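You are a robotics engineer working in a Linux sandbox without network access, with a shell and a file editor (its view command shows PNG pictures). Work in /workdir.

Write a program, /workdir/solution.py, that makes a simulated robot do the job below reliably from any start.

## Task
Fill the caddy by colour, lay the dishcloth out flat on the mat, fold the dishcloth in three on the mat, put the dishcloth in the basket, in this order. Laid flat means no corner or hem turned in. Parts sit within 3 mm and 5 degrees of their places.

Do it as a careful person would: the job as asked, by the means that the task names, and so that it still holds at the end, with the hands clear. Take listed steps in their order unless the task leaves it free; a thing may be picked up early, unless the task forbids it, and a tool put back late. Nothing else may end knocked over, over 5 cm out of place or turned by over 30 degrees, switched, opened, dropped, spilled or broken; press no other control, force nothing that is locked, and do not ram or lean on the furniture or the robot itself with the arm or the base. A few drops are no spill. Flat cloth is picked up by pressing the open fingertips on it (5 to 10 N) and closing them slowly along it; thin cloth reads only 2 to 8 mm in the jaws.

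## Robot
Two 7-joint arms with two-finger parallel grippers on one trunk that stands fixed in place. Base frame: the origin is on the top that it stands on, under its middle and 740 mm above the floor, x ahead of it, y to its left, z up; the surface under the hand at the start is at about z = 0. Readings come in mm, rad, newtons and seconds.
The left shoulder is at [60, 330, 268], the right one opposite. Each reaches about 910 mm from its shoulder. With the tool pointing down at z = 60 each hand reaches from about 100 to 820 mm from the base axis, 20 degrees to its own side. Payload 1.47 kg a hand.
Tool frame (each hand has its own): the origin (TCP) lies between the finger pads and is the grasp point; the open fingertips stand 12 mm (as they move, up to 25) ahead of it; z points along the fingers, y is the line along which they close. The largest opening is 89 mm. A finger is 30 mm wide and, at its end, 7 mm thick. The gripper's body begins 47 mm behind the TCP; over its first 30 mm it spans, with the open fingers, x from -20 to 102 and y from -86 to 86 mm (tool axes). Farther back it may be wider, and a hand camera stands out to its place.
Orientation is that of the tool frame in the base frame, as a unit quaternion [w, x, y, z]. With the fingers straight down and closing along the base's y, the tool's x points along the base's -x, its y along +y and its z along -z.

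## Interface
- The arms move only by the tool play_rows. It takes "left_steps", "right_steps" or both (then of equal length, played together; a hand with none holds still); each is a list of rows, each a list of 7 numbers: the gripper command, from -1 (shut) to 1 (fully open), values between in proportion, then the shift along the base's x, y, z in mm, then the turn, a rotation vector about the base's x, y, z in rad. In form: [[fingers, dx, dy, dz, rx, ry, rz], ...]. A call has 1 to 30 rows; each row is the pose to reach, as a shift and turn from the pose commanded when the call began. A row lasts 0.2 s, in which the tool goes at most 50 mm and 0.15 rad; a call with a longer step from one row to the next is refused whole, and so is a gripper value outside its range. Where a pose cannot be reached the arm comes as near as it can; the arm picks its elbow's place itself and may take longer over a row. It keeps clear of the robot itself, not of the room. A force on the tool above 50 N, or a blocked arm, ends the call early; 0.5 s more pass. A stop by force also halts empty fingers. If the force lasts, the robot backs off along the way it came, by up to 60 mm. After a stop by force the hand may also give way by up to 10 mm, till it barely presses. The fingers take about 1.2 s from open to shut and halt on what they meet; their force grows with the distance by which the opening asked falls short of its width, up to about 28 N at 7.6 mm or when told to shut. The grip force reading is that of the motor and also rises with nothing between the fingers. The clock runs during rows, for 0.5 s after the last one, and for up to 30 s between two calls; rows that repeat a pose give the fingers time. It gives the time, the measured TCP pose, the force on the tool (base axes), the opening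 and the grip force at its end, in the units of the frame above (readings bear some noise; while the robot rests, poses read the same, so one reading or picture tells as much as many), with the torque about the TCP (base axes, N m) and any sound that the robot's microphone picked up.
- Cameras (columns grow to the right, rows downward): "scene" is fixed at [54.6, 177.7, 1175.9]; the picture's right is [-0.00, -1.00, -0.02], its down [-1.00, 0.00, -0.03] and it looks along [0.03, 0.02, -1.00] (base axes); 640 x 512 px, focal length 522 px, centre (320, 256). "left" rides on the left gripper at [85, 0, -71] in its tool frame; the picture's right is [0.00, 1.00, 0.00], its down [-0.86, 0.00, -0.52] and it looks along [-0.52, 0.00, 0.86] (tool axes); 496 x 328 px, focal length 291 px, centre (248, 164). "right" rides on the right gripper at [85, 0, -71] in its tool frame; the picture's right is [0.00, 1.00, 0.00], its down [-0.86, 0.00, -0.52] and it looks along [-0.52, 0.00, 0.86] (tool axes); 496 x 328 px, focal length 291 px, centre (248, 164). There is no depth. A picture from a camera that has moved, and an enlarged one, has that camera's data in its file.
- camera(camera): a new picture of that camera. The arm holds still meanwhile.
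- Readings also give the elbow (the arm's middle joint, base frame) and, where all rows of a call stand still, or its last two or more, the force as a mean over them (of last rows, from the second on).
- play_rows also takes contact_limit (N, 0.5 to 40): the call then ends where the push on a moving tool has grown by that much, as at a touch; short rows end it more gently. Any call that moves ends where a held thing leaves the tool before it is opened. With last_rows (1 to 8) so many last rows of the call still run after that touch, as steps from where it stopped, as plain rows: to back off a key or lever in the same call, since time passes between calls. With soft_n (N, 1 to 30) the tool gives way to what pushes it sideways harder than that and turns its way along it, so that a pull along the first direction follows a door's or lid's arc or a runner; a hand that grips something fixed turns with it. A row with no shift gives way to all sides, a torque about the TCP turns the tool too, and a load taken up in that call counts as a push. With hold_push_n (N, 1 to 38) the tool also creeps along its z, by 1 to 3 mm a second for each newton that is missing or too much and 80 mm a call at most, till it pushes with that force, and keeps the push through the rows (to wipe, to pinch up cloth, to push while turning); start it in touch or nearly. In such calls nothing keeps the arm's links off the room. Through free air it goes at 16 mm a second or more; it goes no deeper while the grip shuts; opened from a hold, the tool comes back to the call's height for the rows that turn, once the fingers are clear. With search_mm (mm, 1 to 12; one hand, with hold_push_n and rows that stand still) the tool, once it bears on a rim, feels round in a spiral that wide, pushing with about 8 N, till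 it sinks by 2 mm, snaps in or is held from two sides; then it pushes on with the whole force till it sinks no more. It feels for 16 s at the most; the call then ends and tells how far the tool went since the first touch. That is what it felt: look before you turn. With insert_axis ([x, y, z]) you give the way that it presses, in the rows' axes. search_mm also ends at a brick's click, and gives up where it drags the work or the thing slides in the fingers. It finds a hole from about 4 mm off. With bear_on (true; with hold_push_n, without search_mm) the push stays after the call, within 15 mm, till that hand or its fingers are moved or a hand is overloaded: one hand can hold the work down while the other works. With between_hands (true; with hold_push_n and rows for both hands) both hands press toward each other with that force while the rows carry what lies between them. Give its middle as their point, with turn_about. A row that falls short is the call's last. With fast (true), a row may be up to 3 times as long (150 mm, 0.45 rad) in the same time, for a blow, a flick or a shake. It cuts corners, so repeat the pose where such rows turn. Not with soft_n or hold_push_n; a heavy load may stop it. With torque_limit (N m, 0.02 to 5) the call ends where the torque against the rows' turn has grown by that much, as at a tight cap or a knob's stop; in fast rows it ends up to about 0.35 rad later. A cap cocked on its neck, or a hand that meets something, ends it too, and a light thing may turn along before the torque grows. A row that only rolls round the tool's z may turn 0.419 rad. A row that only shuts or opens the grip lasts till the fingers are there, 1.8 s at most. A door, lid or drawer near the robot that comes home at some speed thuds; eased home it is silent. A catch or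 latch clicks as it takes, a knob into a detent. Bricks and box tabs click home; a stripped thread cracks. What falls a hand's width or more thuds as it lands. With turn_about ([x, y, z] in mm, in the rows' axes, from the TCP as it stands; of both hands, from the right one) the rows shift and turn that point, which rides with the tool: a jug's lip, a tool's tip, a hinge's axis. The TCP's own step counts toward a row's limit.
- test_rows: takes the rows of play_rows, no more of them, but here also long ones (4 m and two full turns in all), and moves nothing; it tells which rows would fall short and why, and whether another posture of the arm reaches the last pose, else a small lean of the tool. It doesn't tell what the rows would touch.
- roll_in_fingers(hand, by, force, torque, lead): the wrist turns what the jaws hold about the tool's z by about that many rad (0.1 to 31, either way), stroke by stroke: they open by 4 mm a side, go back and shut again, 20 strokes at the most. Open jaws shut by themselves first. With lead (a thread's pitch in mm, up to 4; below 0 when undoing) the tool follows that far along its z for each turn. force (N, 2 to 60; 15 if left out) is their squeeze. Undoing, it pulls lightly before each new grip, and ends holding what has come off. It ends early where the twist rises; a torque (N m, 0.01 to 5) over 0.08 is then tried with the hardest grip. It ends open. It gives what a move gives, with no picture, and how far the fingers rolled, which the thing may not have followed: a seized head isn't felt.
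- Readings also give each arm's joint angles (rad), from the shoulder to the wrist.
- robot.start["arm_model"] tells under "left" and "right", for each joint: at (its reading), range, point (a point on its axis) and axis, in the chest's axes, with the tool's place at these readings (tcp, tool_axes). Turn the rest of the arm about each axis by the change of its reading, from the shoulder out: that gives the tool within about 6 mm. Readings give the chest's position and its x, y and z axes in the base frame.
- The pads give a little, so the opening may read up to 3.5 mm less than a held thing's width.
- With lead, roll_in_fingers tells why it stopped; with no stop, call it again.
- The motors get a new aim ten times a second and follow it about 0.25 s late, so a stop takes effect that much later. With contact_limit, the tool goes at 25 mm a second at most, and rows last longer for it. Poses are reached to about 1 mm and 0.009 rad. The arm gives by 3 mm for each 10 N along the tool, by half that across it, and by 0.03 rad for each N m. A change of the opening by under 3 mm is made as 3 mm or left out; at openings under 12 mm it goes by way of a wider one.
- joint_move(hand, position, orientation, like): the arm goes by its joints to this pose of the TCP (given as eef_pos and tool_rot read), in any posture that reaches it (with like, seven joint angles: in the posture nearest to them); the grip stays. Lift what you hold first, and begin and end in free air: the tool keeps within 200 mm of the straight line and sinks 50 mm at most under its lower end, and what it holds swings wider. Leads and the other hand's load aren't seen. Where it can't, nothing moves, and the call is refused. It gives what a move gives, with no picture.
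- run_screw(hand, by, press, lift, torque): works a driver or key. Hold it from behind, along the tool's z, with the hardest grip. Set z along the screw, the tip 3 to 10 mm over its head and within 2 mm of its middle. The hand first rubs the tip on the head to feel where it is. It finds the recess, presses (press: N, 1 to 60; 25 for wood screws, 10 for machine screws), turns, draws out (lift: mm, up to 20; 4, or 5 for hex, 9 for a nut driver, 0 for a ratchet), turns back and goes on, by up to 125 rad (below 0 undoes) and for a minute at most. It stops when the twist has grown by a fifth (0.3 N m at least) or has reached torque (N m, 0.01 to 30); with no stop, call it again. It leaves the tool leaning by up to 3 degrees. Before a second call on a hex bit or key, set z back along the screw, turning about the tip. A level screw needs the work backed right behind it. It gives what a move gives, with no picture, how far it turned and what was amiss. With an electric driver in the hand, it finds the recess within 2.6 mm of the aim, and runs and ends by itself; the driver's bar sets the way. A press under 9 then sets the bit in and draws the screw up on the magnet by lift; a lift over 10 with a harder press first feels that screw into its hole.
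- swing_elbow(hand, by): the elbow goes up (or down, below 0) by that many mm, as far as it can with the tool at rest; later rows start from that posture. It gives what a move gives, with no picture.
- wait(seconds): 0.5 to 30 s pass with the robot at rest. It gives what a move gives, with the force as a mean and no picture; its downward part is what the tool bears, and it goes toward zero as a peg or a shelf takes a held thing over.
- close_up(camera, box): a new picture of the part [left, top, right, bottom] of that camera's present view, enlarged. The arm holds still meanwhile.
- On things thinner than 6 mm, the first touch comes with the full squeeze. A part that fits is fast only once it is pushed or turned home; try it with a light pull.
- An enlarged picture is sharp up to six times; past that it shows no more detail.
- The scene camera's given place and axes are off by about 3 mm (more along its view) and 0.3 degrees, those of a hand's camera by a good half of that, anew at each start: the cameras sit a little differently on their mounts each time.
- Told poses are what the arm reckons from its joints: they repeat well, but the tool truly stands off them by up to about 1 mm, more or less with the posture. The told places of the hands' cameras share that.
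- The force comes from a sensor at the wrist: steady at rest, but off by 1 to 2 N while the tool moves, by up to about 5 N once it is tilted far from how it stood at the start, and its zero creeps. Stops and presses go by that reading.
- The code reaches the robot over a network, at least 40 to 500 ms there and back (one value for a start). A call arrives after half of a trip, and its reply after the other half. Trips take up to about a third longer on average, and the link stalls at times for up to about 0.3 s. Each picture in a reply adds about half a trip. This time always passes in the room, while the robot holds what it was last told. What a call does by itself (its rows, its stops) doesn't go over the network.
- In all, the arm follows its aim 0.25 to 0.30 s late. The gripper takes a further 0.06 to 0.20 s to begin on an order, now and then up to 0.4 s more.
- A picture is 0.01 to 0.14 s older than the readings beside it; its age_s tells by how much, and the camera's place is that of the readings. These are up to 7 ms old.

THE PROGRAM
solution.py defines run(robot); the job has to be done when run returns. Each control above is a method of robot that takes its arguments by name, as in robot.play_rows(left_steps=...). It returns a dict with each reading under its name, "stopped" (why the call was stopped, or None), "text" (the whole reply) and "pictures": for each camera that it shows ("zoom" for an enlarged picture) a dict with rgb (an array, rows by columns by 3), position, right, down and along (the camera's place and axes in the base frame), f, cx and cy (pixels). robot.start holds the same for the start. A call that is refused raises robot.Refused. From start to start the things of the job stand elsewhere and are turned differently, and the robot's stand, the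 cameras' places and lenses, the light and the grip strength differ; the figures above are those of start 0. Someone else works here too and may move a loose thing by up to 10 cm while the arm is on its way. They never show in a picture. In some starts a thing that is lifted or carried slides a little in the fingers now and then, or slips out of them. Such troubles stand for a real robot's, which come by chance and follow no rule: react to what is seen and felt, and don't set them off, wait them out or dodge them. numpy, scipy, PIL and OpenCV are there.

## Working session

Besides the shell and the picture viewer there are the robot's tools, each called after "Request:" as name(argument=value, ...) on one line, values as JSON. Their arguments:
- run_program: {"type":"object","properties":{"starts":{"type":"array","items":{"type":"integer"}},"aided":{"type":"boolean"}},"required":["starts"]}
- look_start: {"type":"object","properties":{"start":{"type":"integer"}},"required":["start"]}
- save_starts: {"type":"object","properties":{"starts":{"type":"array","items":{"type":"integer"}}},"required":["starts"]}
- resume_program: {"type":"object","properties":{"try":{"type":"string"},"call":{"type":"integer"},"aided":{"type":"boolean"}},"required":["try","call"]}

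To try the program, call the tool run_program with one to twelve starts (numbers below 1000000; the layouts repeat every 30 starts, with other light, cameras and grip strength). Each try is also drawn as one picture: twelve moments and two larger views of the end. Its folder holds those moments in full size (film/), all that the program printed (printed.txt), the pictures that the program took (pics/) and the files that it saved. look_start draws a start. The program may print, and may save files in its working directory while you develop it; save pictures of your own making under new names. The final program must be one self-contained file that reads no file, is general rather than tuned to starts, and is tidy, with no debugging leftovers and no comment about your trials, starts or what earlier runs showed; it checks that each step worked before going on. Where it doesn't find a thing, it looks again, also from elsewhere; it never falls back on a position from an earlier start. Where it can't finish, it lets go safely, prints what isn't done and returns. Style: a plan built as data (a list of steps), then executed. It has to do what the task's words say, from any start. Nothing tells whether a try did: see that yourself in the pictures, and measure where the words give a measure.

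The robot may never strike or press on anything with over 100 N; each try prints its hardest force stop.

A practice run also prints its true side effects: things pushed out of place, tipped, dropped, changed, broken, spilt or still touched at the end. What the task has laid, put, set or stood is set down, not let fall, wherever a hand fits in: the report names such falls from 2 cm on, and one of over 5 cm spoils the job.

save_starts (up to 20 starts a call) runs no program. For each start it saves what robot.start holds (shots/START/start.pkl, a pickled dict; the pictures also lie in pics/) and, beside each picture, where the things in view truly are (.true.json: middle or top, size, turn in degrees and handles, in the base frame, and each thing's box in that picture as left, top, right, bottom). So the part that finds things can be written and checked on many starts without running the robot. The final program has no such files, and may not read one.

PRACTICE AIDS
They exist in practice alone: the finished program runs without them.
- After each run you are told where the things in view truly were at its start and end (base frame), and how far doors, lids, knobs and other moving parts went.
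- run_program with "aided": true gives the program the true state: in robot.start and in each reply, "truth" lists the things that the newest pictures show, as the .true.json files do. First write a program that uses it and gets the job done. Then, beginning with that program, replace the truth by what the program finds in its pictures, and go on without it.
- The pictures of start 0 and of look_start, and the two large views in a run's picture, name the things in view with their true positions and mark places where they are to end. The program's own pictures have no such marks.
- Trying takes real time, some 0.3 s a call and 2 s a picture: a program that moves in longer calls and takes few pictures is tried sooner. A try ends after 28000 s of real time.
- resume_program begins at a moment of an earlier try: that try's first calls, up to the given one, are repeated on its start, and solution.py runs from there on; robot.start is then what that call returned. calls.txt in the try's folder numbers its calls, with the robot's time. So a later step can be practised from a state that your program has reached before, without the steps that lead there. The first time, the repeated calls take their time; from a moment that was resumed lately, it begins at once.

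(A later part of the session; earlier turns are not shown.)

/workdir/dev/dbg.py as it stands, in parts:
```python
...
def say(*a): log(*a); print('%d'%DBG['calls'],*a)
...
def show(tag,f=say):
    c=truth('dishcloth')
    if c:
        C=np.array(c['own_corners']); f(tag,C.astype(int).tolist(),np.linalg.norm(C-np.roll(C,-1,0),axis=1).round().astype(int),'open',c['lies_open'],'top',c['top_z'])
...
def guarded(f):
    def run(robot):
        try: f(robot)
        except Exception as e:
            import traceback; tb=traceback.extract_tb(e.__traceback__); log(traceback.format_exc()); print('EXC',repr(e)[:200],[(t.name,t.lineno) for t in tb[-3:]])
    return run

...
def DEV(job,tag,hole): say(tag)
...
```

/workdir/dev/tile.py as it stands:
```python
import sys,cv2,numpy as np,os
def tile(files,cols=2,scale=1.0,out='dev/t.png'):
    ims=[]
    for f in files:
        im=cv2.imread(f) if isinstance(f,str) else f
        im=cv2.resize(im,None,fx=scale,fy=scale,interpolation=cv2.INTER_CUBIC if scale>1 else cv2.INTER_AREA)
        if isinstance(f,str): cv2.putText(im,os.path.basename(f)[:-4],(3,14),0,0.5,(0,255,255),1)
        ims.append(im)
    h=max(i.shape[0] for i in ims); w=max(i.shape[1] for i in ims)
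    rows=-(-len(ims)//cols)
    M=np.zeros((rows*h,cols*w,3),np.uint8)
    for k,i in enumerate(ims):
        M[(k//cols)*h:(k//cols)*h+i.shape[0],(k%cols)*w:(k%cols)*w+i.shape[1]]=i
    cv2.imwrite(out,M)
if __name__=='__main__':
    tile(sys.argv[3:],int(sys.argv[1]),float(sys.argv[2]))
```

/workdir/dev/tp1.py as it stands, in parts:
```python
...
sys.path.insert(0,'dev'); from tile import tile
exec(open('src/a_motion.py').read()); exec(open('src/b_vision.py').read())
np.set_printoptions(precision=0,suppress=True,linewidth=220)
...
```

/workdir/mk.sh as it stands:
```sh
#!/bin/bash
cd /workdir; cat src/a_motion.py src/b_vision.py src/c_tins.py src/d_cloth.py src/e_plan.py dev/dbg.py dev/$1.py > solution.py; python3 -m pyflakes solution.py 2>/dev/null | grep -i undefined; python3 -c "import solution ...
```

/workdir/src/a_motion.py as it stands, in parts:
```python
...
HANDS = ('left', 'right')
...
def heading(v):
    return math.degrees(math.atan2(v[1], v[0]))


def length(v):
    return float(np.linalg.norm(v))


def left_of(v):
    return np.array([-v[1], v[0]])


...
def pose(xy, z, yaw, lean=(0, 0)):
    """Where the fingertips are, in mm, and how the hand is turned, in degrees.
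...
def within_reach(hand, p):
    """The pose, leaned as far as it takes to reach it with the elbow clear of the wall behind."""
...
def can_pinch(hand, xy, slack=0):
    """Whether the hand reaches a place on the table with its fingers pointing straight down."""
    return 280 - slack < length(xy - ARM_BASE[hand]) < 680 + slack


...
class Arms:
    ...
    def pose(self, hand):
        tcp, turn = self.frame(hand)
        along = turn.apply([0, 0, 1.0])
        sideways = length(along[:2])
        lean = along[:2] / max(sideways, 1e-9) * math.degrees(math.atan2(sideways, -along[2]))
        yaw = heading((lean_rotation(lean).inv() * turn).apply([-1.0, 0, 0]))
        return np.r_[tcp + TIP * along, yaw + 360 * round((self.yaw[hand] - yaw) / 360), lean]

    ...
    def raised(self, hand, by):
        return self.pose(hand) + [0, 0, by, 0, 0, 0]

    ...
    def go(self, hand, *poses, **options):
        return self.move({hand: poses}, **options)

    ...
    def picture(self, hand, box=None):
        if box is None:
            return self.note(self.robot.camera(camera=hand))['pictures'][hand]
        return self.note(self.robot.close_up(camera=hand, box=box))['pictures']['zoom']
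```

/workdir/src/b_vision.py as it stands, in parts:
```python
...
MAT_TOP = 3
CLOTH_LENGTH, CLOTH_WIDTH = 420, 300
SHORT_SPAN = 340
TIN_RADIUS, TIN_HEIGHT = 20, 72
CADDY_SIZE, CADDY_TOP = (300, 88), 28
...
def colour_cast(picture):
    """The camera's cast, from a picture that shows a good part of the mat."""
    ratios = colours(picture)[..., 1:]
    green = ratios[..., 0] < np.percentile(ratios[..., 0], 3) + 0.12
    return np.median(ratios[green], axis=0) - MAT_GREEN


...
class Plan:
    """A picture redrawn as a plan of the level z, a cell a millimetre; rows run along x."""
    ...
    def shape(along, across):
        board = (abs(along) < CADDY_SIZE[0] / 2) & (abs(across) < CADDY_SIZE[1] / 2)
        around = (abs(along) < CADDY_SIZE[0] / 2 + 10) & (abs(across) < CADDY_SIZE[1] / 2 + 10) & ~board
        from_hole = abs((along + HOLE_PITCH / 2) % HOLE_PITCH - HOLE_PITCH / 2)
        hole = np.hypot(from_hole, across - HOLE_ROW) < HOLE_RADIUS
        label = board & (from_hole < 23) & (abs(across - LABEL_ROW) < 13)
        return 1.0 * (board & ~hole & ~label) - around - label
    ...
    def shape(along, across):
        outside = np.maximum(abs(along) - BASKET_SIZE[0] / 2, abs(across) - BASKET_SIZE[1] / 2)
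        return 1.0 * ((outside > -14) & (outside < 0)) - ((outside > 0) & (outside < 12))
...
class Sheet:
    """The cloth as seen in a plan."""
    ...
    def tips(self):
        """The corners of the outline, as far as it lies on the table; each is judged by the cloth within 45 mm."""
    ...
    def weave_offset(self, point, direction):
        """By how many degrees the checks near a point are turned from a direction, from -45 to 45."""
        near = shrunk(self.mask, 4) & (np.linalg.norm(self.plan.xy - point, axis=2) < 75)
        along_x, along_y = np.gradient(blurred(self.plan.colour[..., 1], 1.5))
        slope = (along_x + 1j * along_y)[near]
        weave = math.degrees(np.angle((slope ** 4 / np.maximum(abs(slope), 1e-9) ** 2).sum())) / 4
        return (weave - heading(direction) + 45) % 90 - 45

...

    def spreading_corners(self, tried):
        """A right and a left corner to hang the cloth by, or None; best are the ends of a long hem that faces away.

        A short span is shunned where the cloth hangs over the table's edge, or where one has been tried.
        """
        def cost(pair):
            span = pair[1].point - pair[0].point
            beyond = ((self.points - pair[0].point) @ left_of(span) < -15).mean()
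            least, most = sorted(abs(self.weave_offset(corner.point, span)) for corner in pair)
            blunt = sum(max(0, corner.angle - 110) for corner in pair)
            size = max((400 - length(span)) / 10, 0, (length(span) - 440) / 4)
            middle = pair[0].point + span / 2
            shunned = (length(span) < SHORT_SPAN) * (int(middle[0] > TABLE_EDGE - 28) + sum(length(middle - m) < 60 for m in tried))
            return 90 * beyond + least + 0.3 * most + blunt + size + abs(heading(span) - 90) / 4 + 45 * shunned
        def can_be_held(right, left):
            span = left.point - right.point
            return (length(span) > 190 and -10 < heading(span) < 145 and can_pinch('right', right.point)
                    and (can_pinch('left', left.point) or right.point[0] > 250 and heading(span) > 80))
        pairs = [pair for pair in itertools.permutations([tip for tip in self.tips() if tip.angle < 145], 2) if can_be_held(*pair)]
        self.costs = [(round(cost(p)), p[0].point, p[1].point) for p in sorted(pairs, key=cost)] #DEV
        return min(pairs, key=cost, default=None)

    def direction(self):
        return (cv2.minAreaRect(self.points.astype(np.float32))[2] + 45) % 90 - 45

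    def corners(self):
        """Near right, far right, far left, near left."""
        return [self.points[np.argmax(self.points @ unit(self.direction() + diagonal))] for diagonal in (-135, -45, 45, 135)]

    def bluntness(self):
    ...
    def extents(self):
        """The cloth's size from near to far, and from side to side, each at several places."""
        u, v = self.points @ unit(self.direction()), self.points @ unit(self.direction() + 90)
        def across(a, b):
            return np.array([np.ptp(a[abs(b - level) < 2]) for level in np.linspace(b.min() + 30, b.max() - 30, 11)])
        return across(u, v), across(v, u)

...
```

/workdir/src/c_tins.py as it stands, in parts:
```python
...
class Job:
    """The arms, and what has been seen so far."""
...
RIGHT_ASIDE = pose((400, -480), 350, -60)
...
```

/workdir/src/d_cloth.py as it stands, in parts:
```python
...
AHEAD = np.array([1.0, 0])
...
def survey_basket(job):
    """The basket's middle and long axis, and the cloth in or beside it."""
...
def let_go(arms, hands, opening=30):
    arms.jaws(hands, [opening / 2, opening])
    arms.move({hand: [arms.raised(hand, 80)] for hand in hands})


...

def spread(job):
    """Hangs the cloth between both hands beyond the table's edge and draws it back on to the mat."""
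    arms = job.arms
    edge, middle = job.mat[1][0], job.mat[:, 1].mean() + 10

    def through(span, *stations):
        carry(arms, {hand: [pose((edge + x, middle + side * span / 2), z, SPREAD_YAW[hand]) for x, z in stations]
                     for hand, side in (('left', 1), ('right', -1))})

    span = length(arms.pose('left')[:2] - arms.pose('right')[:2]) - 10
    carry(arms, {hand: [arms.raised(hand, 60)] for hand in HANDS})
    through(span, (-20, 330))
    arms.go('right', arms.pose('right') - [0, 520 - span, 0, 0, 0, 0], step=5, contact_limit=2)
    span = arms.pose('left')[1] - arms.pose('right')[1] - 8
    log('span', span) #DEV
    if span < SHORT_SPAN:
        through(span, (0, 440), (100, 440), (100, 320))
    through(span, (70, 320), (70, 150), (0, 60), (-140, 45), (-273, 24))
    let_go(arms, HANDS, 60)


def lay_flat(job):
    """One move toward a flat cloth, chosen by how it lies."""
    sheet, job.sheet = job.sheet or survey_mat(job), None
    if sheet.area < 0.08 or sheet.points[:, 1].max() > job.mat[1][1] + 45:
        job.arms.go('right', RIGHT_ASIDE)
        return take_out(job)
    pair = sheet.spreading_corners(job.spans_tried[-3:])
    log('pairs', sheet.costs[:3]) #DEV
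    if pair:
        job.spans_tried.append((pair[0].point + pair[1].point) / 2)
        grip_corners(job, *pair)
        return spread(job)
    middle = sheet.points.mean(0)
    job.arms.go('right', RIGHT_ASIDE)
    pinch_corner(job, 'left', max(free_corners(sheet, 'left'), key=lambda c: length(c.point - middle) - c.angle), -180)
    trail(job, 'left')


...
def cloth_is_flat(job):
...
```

View /workdir/dev/t.png

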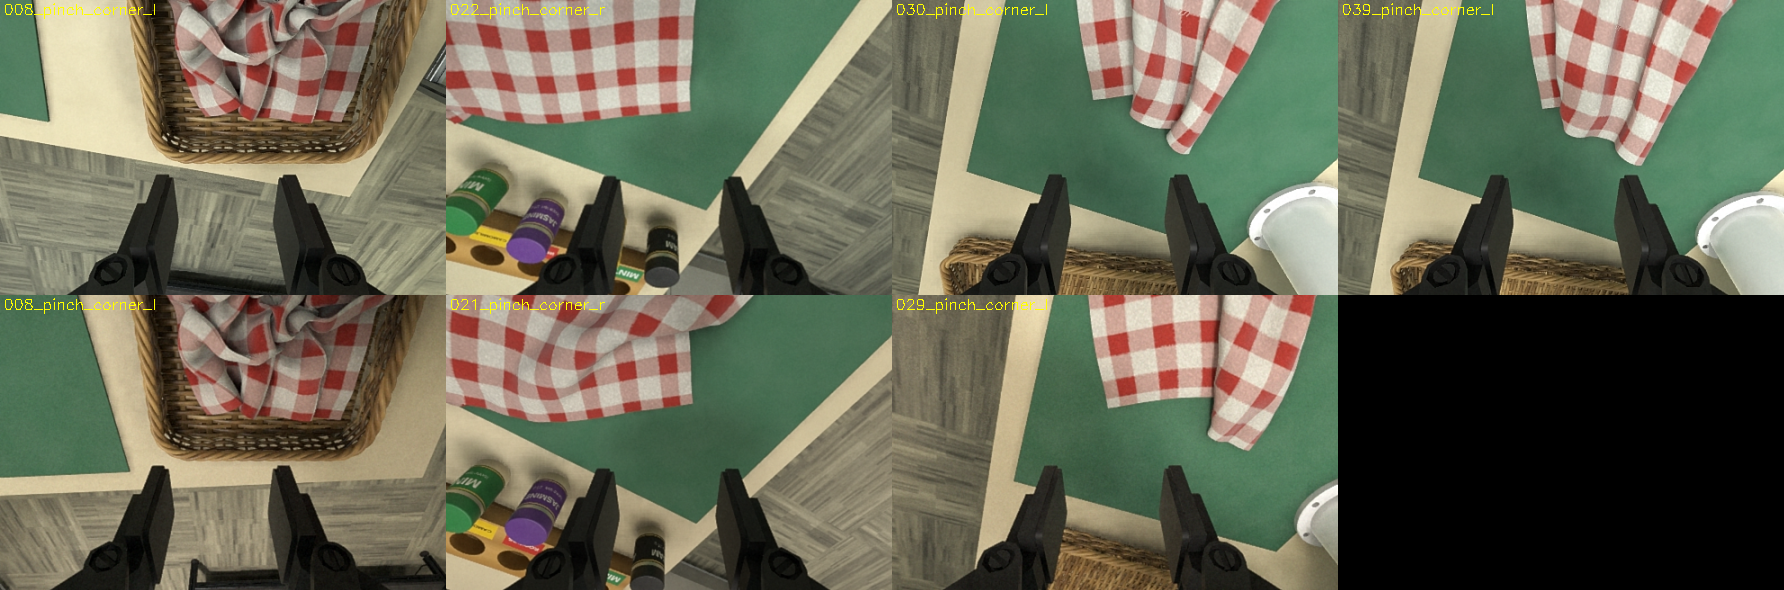

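```bash
cd /workdir; python3 - <<'E'
def sub(f,a,b):
    s=open(f).read(); assert s.count(a)==1,(f,a,s.count(a)); open(f,'w').write(s.replace(a,b))
A,B,C,D='src/a_motion.py','src/b_vision.py','src/c_tins.py','src/d_cloth.py'
s=open(B).read()
i=s.index('    def spreading_corners'); j=s.index('    def direction(self)')
s=s[:i]+'''    def spreading_corners(self, tried):
        """A right and a left corner to hang the cloth by, or None; the middles of the last spans are given.

        Best are the ends of a long hem that faces away. A short span leaves an end turned over,
        which only the longest span shakes out.
        """
        def cost(pair):
            span = pair[1].point - pair[0].point
            beyond = ((self.points - pair[0].point) @ left_of(span) < -15).mean()
            least, most = sorted(abs(self.weave_offset(corner.point, span)) for corner in pair)
            blunt = sum(max(0, corner.angle - 110) for corner in pair)
            size = max((400 - length(span)) / 4, 0, (length(span) - 440) / 4)
            return 90 * beyond + least + 0.3 * most + blunt + size + abs(heading(span) - 90) / 4
        def can_be_held(right, left):
            span = left.point - right.point
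            return (length(span) > 190 and -10 < heading(span) < 145 and can_pinch('right', right.point)
                    and (can_pinch('left', left.point) or right.point[0] > 250 and heading(span) > 80))
        width = lambda pair: length(pair[1].point - pair[0].point)
        repeats = lambda pair: sum(length((pair[0].point + pair[1].point) / 2 - middle) < 60 for middle in tried)
        pairs = [pair for pair in itertools.permutations([tip for tip in self.tips() if tip.angle < 145], 2) if can_be_held(*pair)]
        self.costs = [(round(cost(p)), p[0].point, p[1].point) for p in sorted(pairs, key=cost)] #DEV
        if not pairs:
            return None
        best = min(pairs, key=cost)
        if width(best) < (CLOTH_LENGTH - 35 if repeats(best) else CLOTH_WIDTH + 5):
            best = max(pairs, key=width)
        return best if repeats(best) < 4 else None

'''+s[j:]
s=s.replace("SHORT_SPAN = 340\n","")
open(B,'w').write(s)
sub(D,"""    if span < SHORT_SPAN:
        through(span, (0, 440), (100, 440), (100, 320))
""","")
sub(D,"job.spans_tried[-3:]","job.spans_tried[-5:]")
E
cat > dev/x9.py <<'E'
PLAN=[PLAN[2]._replace(tries=6)]
def variants(job,v):
    job.mat=np.array([[93,-66],[466,426.]]); job.cast['left']=np.zeros(2); job.spans_tried=[np.array([445,200.])]
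    job.arms.go('right',RIGHT_ASIDE); survey_basket(job)
run=guarded(run)
E
./mk.sh x9; ALL=1 COLS=8 python3 dev/tp1.py runs/048_start12/*survey_mat_r.pkl runs/047_start12/{127,153,176,199}*survey_mat_r.pkl runs/047_start1/{130,153,177,283,337}*survey_mat_r.pkl runs/047_start5/{230,264}*survey_mat_r.pkl runs/048_start26/{053,072,096}*survey_mat_r.pkl
```

```text
22
```

View /workdir/dev/t.png

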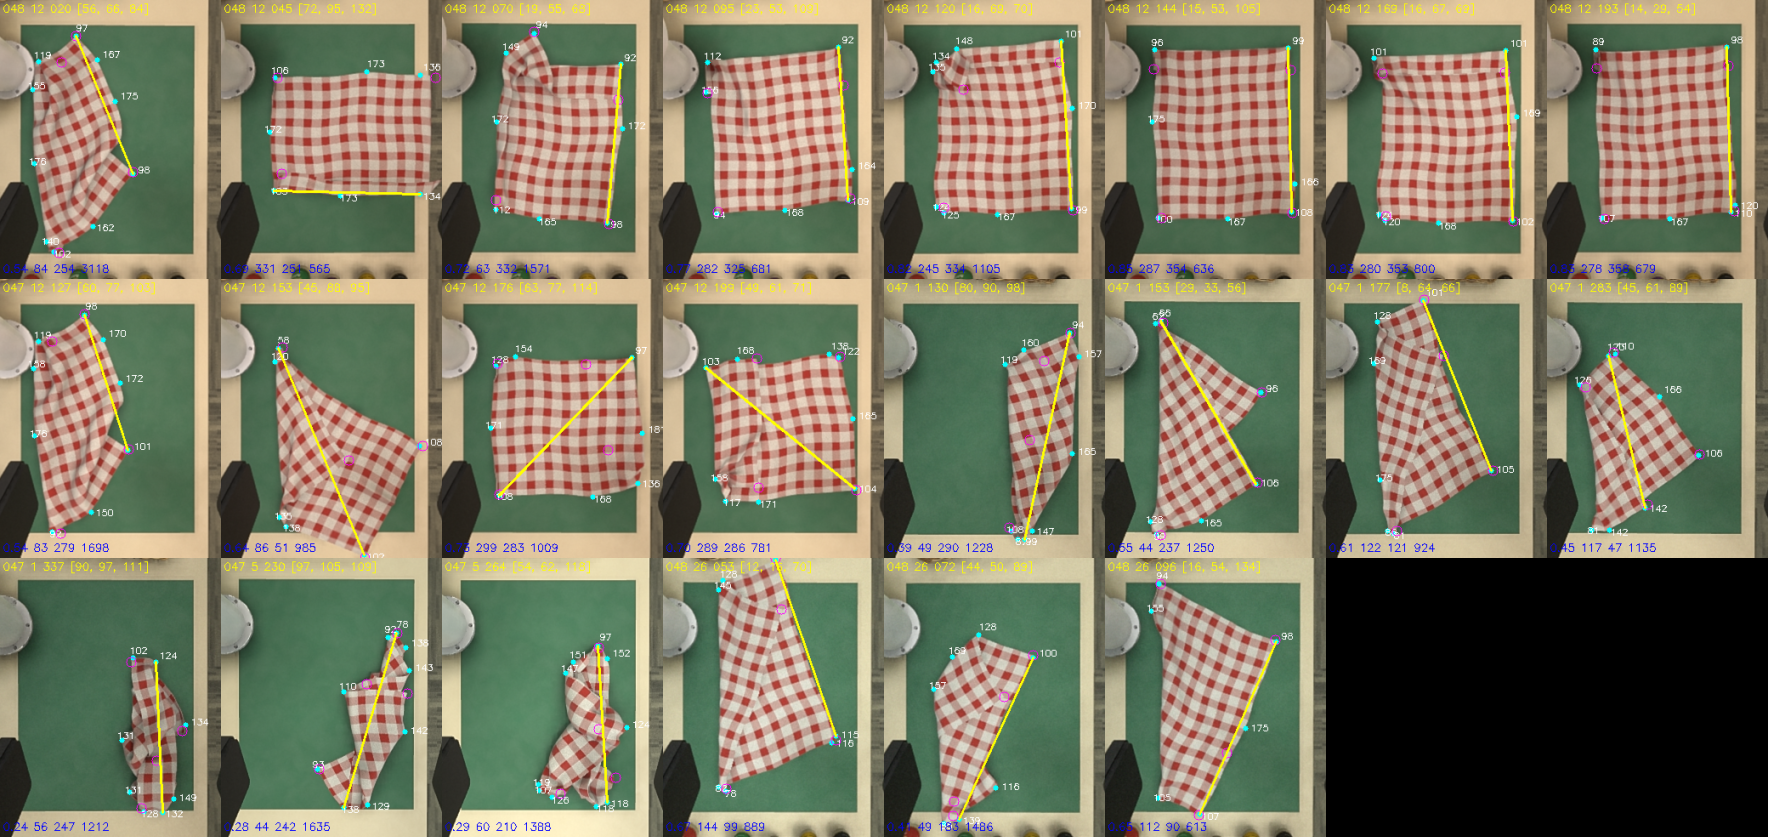

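Request:
resume_program(try="048_start12", call=143, aided=true)

```text
start 12: the program ran to its end; ended at 707 s after 123 calls; force stops 0; side effects: none; picture: runs/049_start12/film.png
truly, at the start (base frame, mm): mint tin middle [222.0, -116.0, 36.0], turned 128.0 degrees; assam tin middle [433.0, -128.0, 36.0], turned 52.0 degrees; rooibos tin middle [121.0, -127.0, 36.0], turned 158.0 degrees; camomile tin middle [363.0, -128.0, 36.0], turned 76.0 degrees; jasmine tin middle [288.0, -135.0, 36.0], turned 96.0 degrees; dishcloth middle [200.0, 603.0, 23.0], its own corners [[88.0, 502.0, 9.0], [326.0, 573.0, 13.0], [311.0, 706.0, 9.0], [65.0, 649.0, 9.0]], 32% lying open; mat top [280.0, 180.0, 3.0], turned 90.0 degrees; cloth basket top [173.0, 601.0, 8.0], turned 100.0 degrees; basket middle [173.0, 601.0, 21.0], turned 100.0 degrees; tea caddy middle [295.0, -225.0, 14.0], turned 90.0 degrees
truly, at the end (base frame, mm): mint tin middle [222.0, -116.0, 36.0], turned 130.0 degrees; assam tin middle [433.0, -128.0, 36.0], turned 52.0 degrees; rooibos tin middle [121.0, -127.0, 36.0], turned 158.0 degrees; camomile tin middle [363.0, -128.0, 36.0], turned 76.0 degrees; jasmine tin middle [288.0, -135.0, 36.0], turned 96.0 degrees; dishcloth middle [305.0, 195.0, 5.0], its own corners [[448.0, 412.0, 9.0], [454.0, -5.0, 4.0], [173.0, -8.0, 21.0], [160.0, 394.0, 14.0]], 100% lying open; mat top [280.0, 180.0, 3.0], turned 90.0 degrees; cloth basket top [173.0, 600.0, 8.0], turned 100.0 degrees; basket middle [173.0, 600.0, 21.0], turned 100.0 degrees
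7 ([287, 294, 299, 355, 362, 366, 637], 0.85) [[446, 331, 5], [452, 23, 4], [168, 9, 19], [151, 331, 6]] [308 285 323 295] open 0.88 top 19.0
30 ([52, 182, 233, 177, 343, 455, 3774], 0.56) [[222, 388, 41], [384, 139, 4], [172, -49, 16], [403, 281, 5]] [299 284 403 213] open 0.59 top 41.0
53 ([44, 161, 269, 93, 225, 380, 828], 0.48) [[454, 362, 8], [236, 227, 6], [226, -1, 7], [205, 362, 24]] [256 228 364 250] open 0.5 top 30.0
76 ([35, 132, 180, 194, 308, 487, 1436], 0.44) [[228, 430, 14], [344, 78, 4], [200, -45, 33], [365, 227, 8]] [371 192 319 245] open 0.46 top 34.0
100 ([248, 264, 269, 409, 412, 418, 533], 0.86) [[204, 400, 10], [190, -10, 6], [449, 13, 4], [404, 422, 4]] [410 260 411 201] open 0.89 top 19.0
123 ([288, 294, 298, 409, 411, 417, 611], 0.96) [[448, 412, 9], [454, -5, 4], [173, -8, 21], [160, 394, 14]] [417 282 402 289] open 1.0 top 21.0
Done: lay the dishcloth out flat
```

```bash
cd /workdir; ALL=1 COLS=8 python3 dev/tp1.py runs/049_start12/*survey_mat_r.pkl;  grep -n "pairs\|span\|corner \[\|missed" runs/049_start12/log.txt | cut -c1-170; cp dev/t.png dev/t2.png; python3 dev/tile.py 5 0.7 runs/049_start12/*pinch_corner*.png; python3 -c "
import cv2,numpy as np
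a=cv2.imread('dev/t2.png');b=cv2.imread('dev/t.png');w=max(a.shape[1],b.shape[1])
cv2.imwrite('dev/t.png',np.vstack([np.pad(i,((0,0),(0,w-i.shape[1]),(0,0))) for i in (a,b)]))"
```

```text
6
8:  7 402.9 pairs [(14, array([449.,  25.]), array([442., 378.])), (53, array([163.,  10.]), array([449.,  25.])), (107, array([163.,  10.]), array([442., 378.]))]
11:  9 407.4 corner [163.  10.] [161.   8.]
19: 16 424.0 corner [442. 378.] [442. 386.]
31: 24 444.8 span 466.01211250247
42: 30 462.2 pairs [(31, array([184., -39.]), array([402., 279.])), (55, array([184., -39.]), array([379., 132.])), (67, array([379., 132.]), array([176., 418.]))]
45: 32 467.0 corner [184. -39.] [182. -33.]
53: 39 484.8 corner [402. 279.] [398. 276.]
65: 47 503.7 span 337.98818914016294
76: 53 521.3 pairs [(40, array([216., -12.]), array([451., 363.])), (51, array([195., -12.]), array([451., 363.])), (75, array([177.,   6.]), array([451., 363.]))]
79: 55 524.5 corner [216. -12.] [218. -16.]
87: 62 541.0 corner [451. 363.] [451. 366.]
99: 70 563.7 span 473.90608150620733
110: 76 581.4 pairs [(38, array([339.,  73.]), array([218., 429.])), (47, array([339.,  73.]), array([195., 419.])), (48, array([173., -66.]), array([365., 226.]))]
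113: 78 584.5 corner [339.  73.] [345.  77.]
122: 86 607.5 corner [373.6 294.9] [396. 276.]
134: 94 631.9 span 380.8880894293792
145:100 649.6 pairs [(8, array([446.,  12.]), array([404., 420.])), (57, array([178., -13.]), array([446.,  12.])), (103, array([446.,  12.]), array([163., 400.]))]
148:102 652.9 corner [446.  12.] [449.  11.]
156:109 669.7 corner [404. 420.] [404. 421.]
168:117 688.8 span 385.46443958149797
```

View /workdir/dev/t.png

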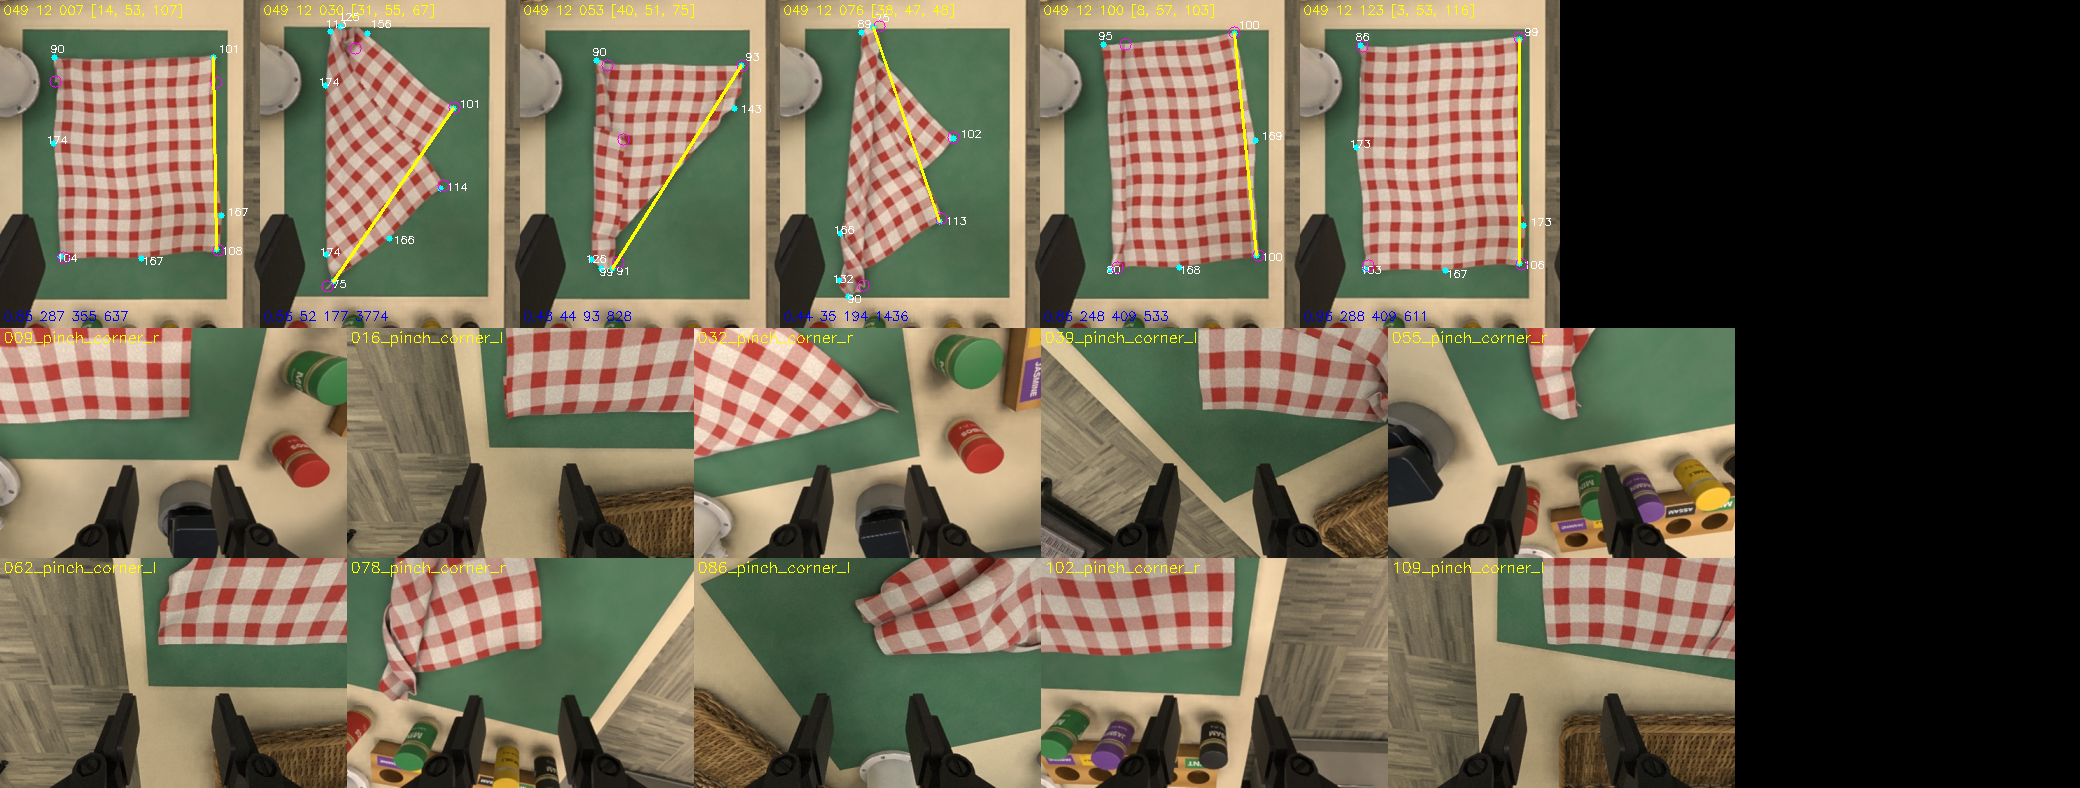

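```bash
cd /workdir; cat > dev/tp2.py <<'E'
import pickle,glob,sys,os
exec(open('src/a_motion.py').read()); exec(open('src/b_vision.py').read())
np.set_printoptions(precision=0,suppress=True,linewidth=220)
out=[]
for f in sorted(glob.glob('runs/0[34]*/*survey_mat_r.pkl')):
    p,t=pickle.load(open(f,'rb'))
    if not t: continue
    d=[x for x in t if x['name']=='dishcloth']
    if not d: continue
    S=Sheet(Plan(p,colour_cast(p),(300,180),(280,380),5))
    if S.area<0.2 or S.area>0.9: continue
    a,b=S.extents()
    if abs(S.area-0.345)<0.045 and a.min()>255 and b.min()>120: continue
    C=np.array(d[0]['own_corners'])[:,:2]
    tips=[k for k in S.tips() if k.angle<145]; rows=[]
    for r,l in itertools.permutations(tips,2):
        span=l.point-r.point
        if not (length(span)>190 and -10<heading(span)<145 and can_pinch('right',r.point) and (can_pinch('left',l.point) or r.point[0]>250 and heading(span)>80)): continue
        ids=[int(np.argmin(np.linalg.norm(C-k.point,axis=1))) if np.linalg.norm(C-k.point,axis=1).min()<28 else -9 for k in (r,l)]
        kind='long' if sorted(ids) in ([0,1],[2,3]) else 'short' if sorted(ids) in ([1,2],[0,3]) else 'diag' if sorted(ids) in ([0,2],[1,3]) else 'other'
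        w=[abs(S.weave_offset(r.point+s*span+(20*left_of(span)/length(span) if 0<s<1 else 0),span)) for s in (0,.3,.5,.7,1)]
        rows.append(dict(kind=kind,r=r,l=l,w=w,beyond=((S.points-r.point)@left_of(span)<-15).mean(),beyond15=((S.points-r.point)@left_of(span)/length(span)<-15).mean(),L=length(span),h=heading(span)))
    out.append((f,S.area,rows))
pickle.dump([(f,a,[dict(q,r=tuple(q['r']),l=tuple(q['l'])) for q in rows]) for f,a,rows in out],open('dev/pairs.pkl','wb')); print(len(out))
E
python3 dev/tp2.py; cat > dev/tp3.py <<'E'
import pickle,numpy as np,collections
D=pickle.load(open('dev/pairs.pkl','rb'))
def cost(q,wm,b='beyond',wb=90):
    w=q['w']; least,most=sorted((w[0],w[4]))
    return wb*q[b]+least+0.3*most+wm*w[2]+sum(max(0,k[2]-110) for k in (q['r'],q['l']))+max((400-q['L'])/4,0,(q['L']-440)/4)+abs(q['h']-90)/4
for wm,b,wb in [(0,'beyond',90),(1,'beyond',90),(2,'beyond',90),(0,'beyond15',90),(1,'beyond15',90),(1,'beyond15',150)]:
    c=collections.Counter()
    for f,a,rows in D:
        if not rows: continue
        best=min(rows,key=lambda q:cost(q,wm,b,wb))
        if best['L']<305: best=max(rows,key=lambda q:q['L'])
        c[(any(q['kind']=='long' for q in rows),best['kind'])]+=1
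    print(wm,b,wb,sorted(c.items()))
for f,a,rows in D:
    L={(tuple(np.round(q['r'][0]/60)),tuple(np.round(q['l'][0]/60))):q for q in rows if q['kind']=='long'}
    if L and (len(L)>1 or min(rows,key=lambda q:cost(q,1))['kind']!='long'):
        print(f[5:-18],round(a,2),[(q['kind'][0],round(cost(q,0)),round(cost(q,1)),int(q['L']),int(q['h']),np.round(q['w']).astype(int).tolist()) for q in sorted(rows,key=lambda q:cost(q,1))[:3]])
E
python3 dev/tp3.py
```

```text
103
0 beyond 90 [((False, 'diag'), 11), ((False, 'other'), 39), ((True, 'diag'), 2), ((True, 'long'), 42), ((True, 'other'), 9)]
1 beyond 90 [((False, 'diag'), 10), ((False, 'other'), 40), ((True, 'diag'), 2), ((True, 'long'), 42), ((True, 'other'), 9)]
2 beyond 90 [((False, 'diag'), 9), ((False, 'other'), 41), ((True, 'diag'), 2), ((True, 'long'), 42), ((True, 'other'), 9)]
0 beyond15 90 [((False, 'diag'), 11), ((False, 'other'), 39), ((True, 'diag'), 2), ((True, 'long'), 42), ((True, 'other'), 9)]
1 beyond15 90 [((False, 'diag'), 10), ((False, 'other'), 40), ((True, 'diag'), 2), ((True, 'long'), 42), ((True, 'other'), 9)]
1 beyond15 150 [((False, 'diag'), 12), ((False, 'other'), 38), ((True, 'diag'), 2), ((True, 'long'), 42), ((True, 'other'), 9)]
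030_start3/04 0.68 [('l', 55, 63, 400, 38, [6, 12, 8, 2, 2]), ('l', 55, 67, 384, 34, [9, 15, 12, 2, 6]), ('s', 69, 70, 287, 127, [4, 1, 1, 1, 1])]
030_start4/01 0.51 [('s', 64, 72, 236, 45, [22, 24, 7, 8, 3]), ('l', 68, 73, 297, 105, [33, 6, 5, 11, 20]), ('o', 99, 115, 292, 123, [15, 13, 16, 14, 15])]
035_start0/06 0.46 [('o', 61, 93, 447, 70, [23, 34, 32, 36, 42]), ('o', 86, 94, 382, 96, [2, 10, 8, 6, 9]), ('o', 68, 102, 431, 68, [26, 36, 34, 37, 44])]
035_start0/09 0.49 [('l', 52, 60, 402, 117, [14, 2, 7, 12, 5]), ('l', 47, 72, 383, 51, [23, 23, 25, 15, 5]), ('s', 78, 86, 202, 20, [8, 10, 8, 0, 7])]
035_start19/09 0.53 [('l', 34, 40, 405, 115, [4, 4, 7, 7, 0]), ('l', 39, 43, 407, 116, [3, 3, 4, 4, 3]), ('o', 32, 62, 394, 55, [12, 28, 30, 23, 1])]
035_start4/13 0.54 [('l', 37, 40, 395, 58, [27, 5, 3, 1, 1]), ('o', 55, 56, 384, 54, [16, 1, 1, 5, 5]), ('l', 51, 77, 392, 123, [3, 22, 26, 27, 36])]
035_start5/03 0.53 [('s', 57, 63, 250, 53, [20, 17, 6, 3, 2]), ('l', 58, 66, 270, 102, [43, 11, 8, 8, 9]), ('o', 107, 113, 415, 101, [22, 3, 6, 6, 11])]
035_start5/09 0.57 [('o', 60, 60, 397, 52, [23, 3, 0, 1, 5]), ('l', 44, 69, 407, 121, [1, 22, 25, 26, 30]), ('l', 50, 73, 408, 122, [3, 20, 23, 23, 29])]
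035_start6/06 0.55 [('l', 37, 39, 396, 121, [0, 1, 3, 2, 1]), ('l', 34, 42, 398, 118, [3, 4, 8, 10, 5]), ('d', 87, 130, 211, 83, [38, 38, 43, 27, 26])]
035_start6/09 0.27 [('o', 95, 112, 304, 93, [28, 31, 17, 6, 4]), ('o', 99, 126, 324, 105, [16, 41, 26, 18, 12]), ('o', 107, 135, 318, 107, [14, 44, 29, 20, 14])]
035_start7/06 0.49 [('o', 74, 99, 433, 72, [40, 25, 25, 29, 30]), ('d', 77, 105, 449, 70, [43, 32, 28, 33, 33]), ('o', 95, 110, 378, 93, [29, 14, 15, 12, 9])]
035_start7/09 0.56 [('l', 25, 28, 396, 120, [0, 0, 3, 2, 2]), ('o', 63, 68, 392, 126, [6, 5, 5, 5, 8]), ('s', 81, 86, 244, 26, [18, 2, 5, 6, 4])]
035_start7/12 0.39 [('d', 21, 43, 400, 71, [15, 22, 22, 8, 2]), ('o', 30, 49, 375, 68, [12, 18, 19, 9, 7]), ('o', 41, 58, 405, 65, [13, 16, 17, 15, 4])]
047_start1/33 0.24 [('o', 90, 105, 325, 92, [0, 4, 15, 17, 13]), ('o', 97, 106, 341, 100, [8, 5, 9, 9, 1]), ('l', 111, 131, 334, 93, [0, 3, 19, 14, 6])]
047_start12/26 0.76 [('o', 45, 48, 287, 90, [6, 2, 3, 4, 6]), ('o', 56, 58, 304, 5, [1, 2, 2, 0, 2]), ('o', 83, 95, 299, 103, [7, 11, 11, 10, 10])]
048_start26/05 0.67 [('l', 12, 15, 401, 109, [2, 2, 3, 22, 1]), ('l', 16, 18, 412, 107, [4, 4, 1, 22, 2]), ('s', 70, 70, 263, 21, [37, 14, 0, 0, 0])]
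048_start26/11 0.87 [('l', 14, 16, 415, 92, [1, 4, 1, 1, 6]), ('l', 41, 42, 391, 94, [2, 2, 1, 1, 4]), ('s', 73, 76, 258, 6, [6, 5, 3, 3, 5])]
```

```bash
cd /workdir; python3 - <<'E'
def sub(f,a,b):
    s=open(f).read(); assert s.count(a)==1,(f,a,s.count(a)); open(f,'w').write(s.replace(a,b))
B='src/b_vision.py'
sub(B,"""            beyond = ((self.points - pair[0].point) @ left_of(span) < -15).mean()
""","""            beyond = ((self.points - pair[0].point) @ left_of(span) < 0).mean()
            covered = abs(self.weave_offset(pair[0].point + span / 2 + left_of(span) / 20, span))
""")
sub(B,"return 90 * beyond + least","return 90 * beyond + covered + least")
import cv2,numpy as np,glob
ims=[]
for f in ['runs/048_start1/043_survey_mat_r.png','runs/048_start5/044_survey_mat_r.png','runs/048_start10/044_survey_mat_r.png','runs/048_start14/044_survey_mat_r.png']:
    im=cv2.imread(f)[20:310,130:350]; ims.append(cv2.resize(im,None,fx=2.3,fy=2.3,interpolation=cv2.INTER_CUBIC))
cv2.imwrite('dev/t.png',np.hstack(ims))
E
ls runs/048_start1/film | head -20; cat shots/0/pics/*scene*.true.json 2>/dev/null | head -c 1500; ls shots | head -3; python3 - <<'E'
import pickle
p,t=pickle.load(open('/workdir/runs/048_start1/043_survey_mat_r.pkl','rb'))
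for x in t: 
    if x['name'] in('dishcloth','mat'): print(x)
E
```

```text
00_0s.png
01_25s.png
02_43s.png
03_62s.png
04_75s.png
05_100s.png
06_116s.png
07_146s.png
08_165s.png
09_197s.png
10_223s.png
11_256s.png
{"time_s": 0.0, "things": [{"name": "mint tin", "centre": [223.0, -126.0, 36.0], "size": [40.0, 40.0, 72.0], "yaw": 129.0, "tilt": 0, "foot_top_z": [0.0, 72.0], "box": [460, 177, 487, 200]}, {"name": "assam tin", "centre": [440.0, -123.0, 36.0], "size": [40.0, 40.0, 72.0], "yaw": 40.0, "tilt": 0, "foot_top_z": [0.0, 72.0], "box": [458, 75, 485, 104]}, {"name": "rooibos tin", "centre": [100.0, -140.0, 36.0], "size": [40.0, 40.0, 72.0], "yaw": 160.0, "tilt": 0, "foot_top_z": [0.0, 72.0], "box": [467, 237, 494, 256]}, {"name": "camomile tin", "centre": [358.0, -137.0, 36.0], "size": [40.0, 40.0, 72.0], "yaw": 84.0, "tilt": 0, "foot_top_z": [0.0, 72.0], "box": [465, 114, 492, 140]}, {"name": "jasmine tin", "centre": [293.0, -125.0, 36.0], "size": [40.0, 40.0, 72.0], "yaw": 100.0, "tilt": 0, "foot_top_z": [0.0, 72.0], "box": [459, 144, 486, 169]}, {"name": "dishcloth", "centre": [304.0, 585.0, 23.0], "corners": [[444.0, 644.0, 9.0], [193.0, 675.0, 9.0], [164.0, 529.0, 9.0], [412.0, 515.0, 13.0]], "top_z": 54.0, "own_corners": [[164.0, 529.0, 9.0], [412.0, 515.0, 13.0], [444.0, 644.0, 9.0], [193.0, 675.0, 9.0]], "lies_open": 0.32, "box": [108, 96, 179, 212]}, {"name": "mat", "top": [280.0, 180.0, 3.0], "size": [500.0, 380.0], "yaw": 90.0}, {"name": "cloth basket", "top": [278.0, 593.0, 8.0], "size": [176.0, 336.0], "yaw": 80.0}, {"name": "basket", "centre": [278.0, 593.0, 21.0], "size": [210.0, 370.0, 42.0], "yaw": 80.0, "tilt": 0, "foot_top_z": [0.0, 42.0], "box": [84, 79, 196, 250
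1
10
{'name': 'dishcloth', 'centre': [307.0, 196.0, 4.0], 'corners': [[455.0, -1.0, 8.0], [453.0, 418.0, 4.0], [163.0, 398.0, 13.0], [177.0, -15.0, 6.0]], 'top_z': 20.0, 'own_corners': [[453.0, 418.0, 4.0], [455.0, -1.0, 8.0], [177.0, -15.0, 20.0], [163.0, 398.0, 13.0]], 'lies_open': 1.0}
{'name': 'mat', 'top': [280.0, 180.0, 3.0], 'size': [500.0, 380.0], 'yaw': 90.0}
```

View /workdir/dev/t.png

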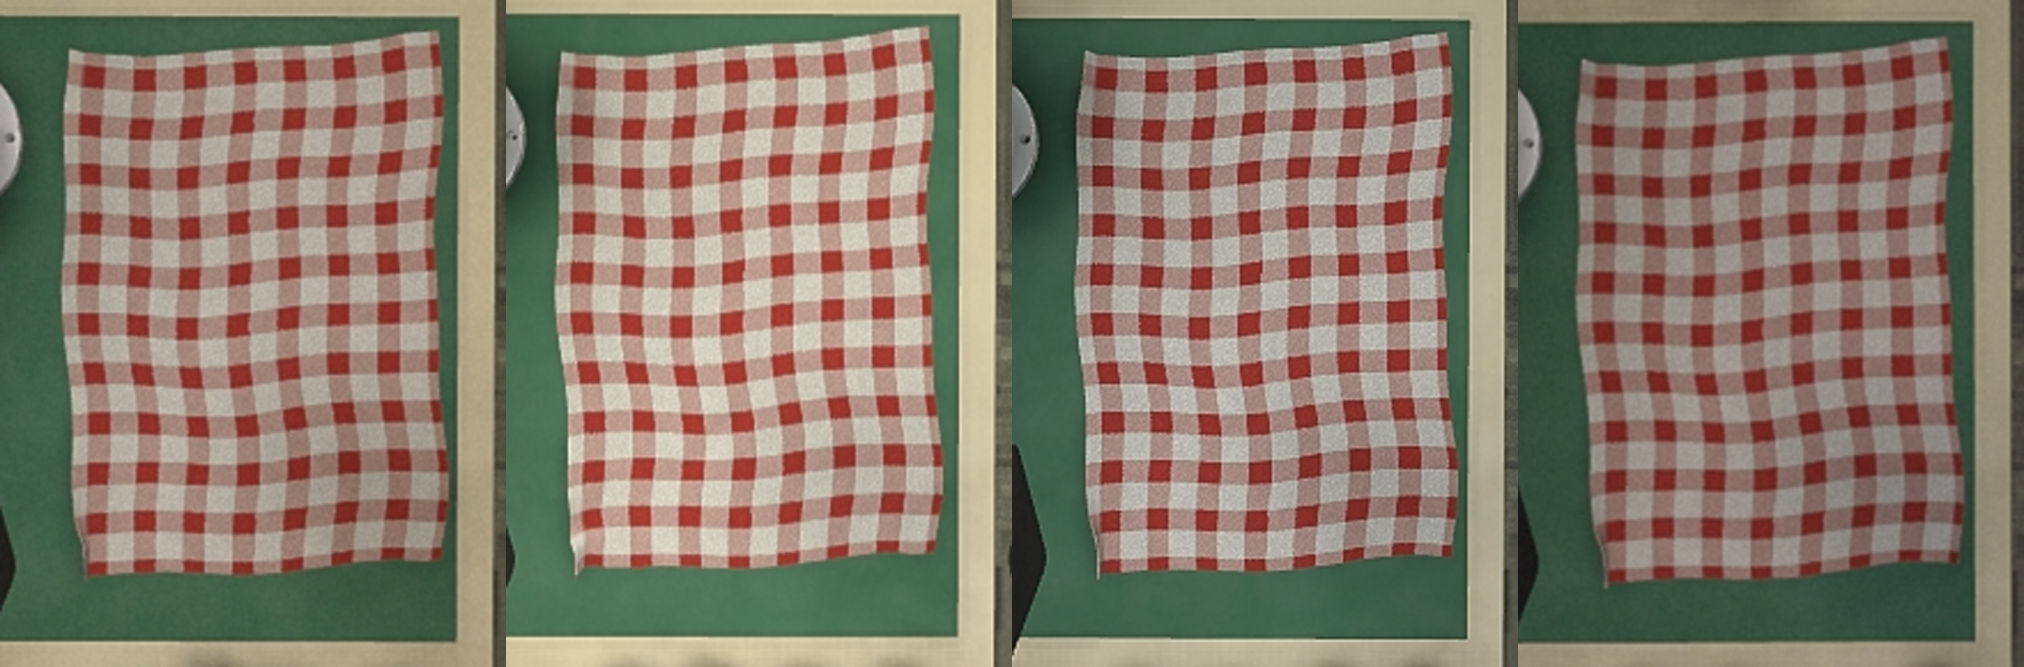

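```bash
cd /workdir; grep -n -B3 -A12 " span" runs/048_start1/log.txt | cut -c1-170; sed -n 36,42p runs/048_start1/calls.txt | cut -c1-200
```

```text
43- 36  99.6 move right [445.6   4.1 329.6 -90.2  -0.1  -0.1] F [ 0.6  0.3 -0.4] gap 2.8 q 0.63 0.12 0.09 1.53 -0.01 1.49 -0.84
44- 37 101.9 STOP stopped in row 8 (right hand): the force on the tool changed by as much as was asked; the commanded pose now l
45- 37 101.9 move right [445.3 -18.7 329.7 -90.2  -0.2   0. ] F [ 0.5  1.4 -0.5] gap 2.8 q 0.61 0.07 0.07 1.60 -0.01 1.48 -0.89
46: 37 101.9 span 384.33536036008536
47- 38 108.1 move left [ 192.9  382.1   24.8 -270.2  -22.3   -8.5] F [ 0.1 -0.9  0. ] gap 2.8 q 0.06 -0.41 -0.50 2.98 -0.23 0.97 -1.76
48- 38 108.1 move right [192.9  -3.2  23.6 -90.    0.2   0.1] F [ 0.6  0.4 -0.5] gap 2.8 q 0.84 -0.02 0.34 2.67 0.01 0.48 -0.39
49- 39 110.4 jaws left [ 193.1  382.2   24.7 -270.2  -22.3   -8.5] F [-0.1 -0.8  0. ] gap 60.0 
50- 39 110.4 jaws right [193.1  -3.2  23.6 -90.    0.1   0.1] F [ 0.8  0.1 -0.4] gap 59.6 
51- 40 111.6 move left [ 192.8  382.   104.1 -269.9  -29.8  -11.8] F [ 0.  -1.1 -0.1] gap 60.0 q 0.10 -0.50 -0.49 2.77 -0.17 1.39 -1.75
52- 40 111.6 move right [193.2  -3.6 104.  -89.9   0.2   0.2] F [ 0.3  0.4 -0.3] gap 59.6 q 0.93 -0.25 0.26 2.61 0.09 0.78 -0.46
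53- 41 116.4 move left [ 380.3  560.   220.  -140.1    0.1   -0.7] F [ 0.2 -0.3  0. ] gap 60.0 q -0.31 -0.27 -0.29 2.26 -0.07 1.15 0.13
54- 42 118.9 move right [320.4 158.  413.7 -90.   -0.1  30.7] F [ 0.4  0.3 -0.3] gap 88.8 q 0.88 -0.11 0.07 1.75 0.35 1.08 -0.72
55- 43 118.9 pic 043_survey_mat_r [[453, 418, 4], [455, -1, 8], [177, -15, 20], [163, 398, 13]] [419 279 413 291] open 1.0 top 20.0
56- 43 118.9 ([292, 299, 301, 413, 415, 422, 647], 0.99) [[453, 418, 4], [455, -1, 8], [177, -15, 20], [163, 398, 13]] [419 279 413 291] open 1.0 top 20.0
57- 44 122.9 move right [ 193.   147.7  199.6 -178.5    0.2   -0.2] F [ 0.5  0.1 -0.1] gap 53.6 q 0.96 0.10 0.35 1.94 -0.04 1.11 1.31
58- 45 125.9 move left [ 425.3  274.6  150.3 -178.4    0.3    0.2] F [ 0.3 -0.1  0. ] gap 54.0 q 0.06 -0.28 0.09 2.48 0.02 0.93 0.16
36 99.6 s play_rows
37 101.9 s play_rows
38 108.1 s play_rows
39 110.4 s play_rows
40 111.6 s play_rows
41 116.4 s play_rows
42 118.9 s play_rows
```

```bash
cd /workdir; python3 - <<'E'
def sub(f,a,b):
    s=open(f).read(); assert s.count(a)==1,(f,a,s.count(a)); open(f,'w').write(s.replace(a,b))
D='src/d_cloth.py'
sub(D,'''def spread(job):''','''def smooth_corner(arms, hand):
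    """Strokes the corner below a hand toward the robot, just above the mat; the pinch leaves it standing up."""
    here = arms.pose(hand)
    lean = within_reach(hand, pose(here[:2] - 50 * AHEAD, MAT_TOP, here[3]))[4:]
    at = lambda x, z: pose(here[:2] + x * AHEAD, z, here[3], lean)
    arms.go(hand, at(12, 25), opening=0, pause=3)
    arms.go(hand, at(12, 0), step=4, contact_limit=2)
    z = arms.pose(hand)[2] + 2
    arms.go(hand, at(12, z), at(-50, z), step=8)
    arms.go(hand, at(-50, z + 20), at(0, 110))


def spread(job):''')
E
cat > dev/x9.py <<'E'
@guarded
def run(robot):
    job=Job(robot); job.mat=np.array([[93,-66],[466,426.]]); arms=job.arms
    let_go(arms,HANDS,60)
    for h in HANDS: arms.picture(h)
    show('before')
    for h in HANDS: smooth_corner(arms,h); arms.go(h,arms.raised(h,1),opening=60,rest=3); arms.picture(h); show('after')
    say(cloth_is_flat(job))
E
./mk.sh x9
```

```text
(no output)
```

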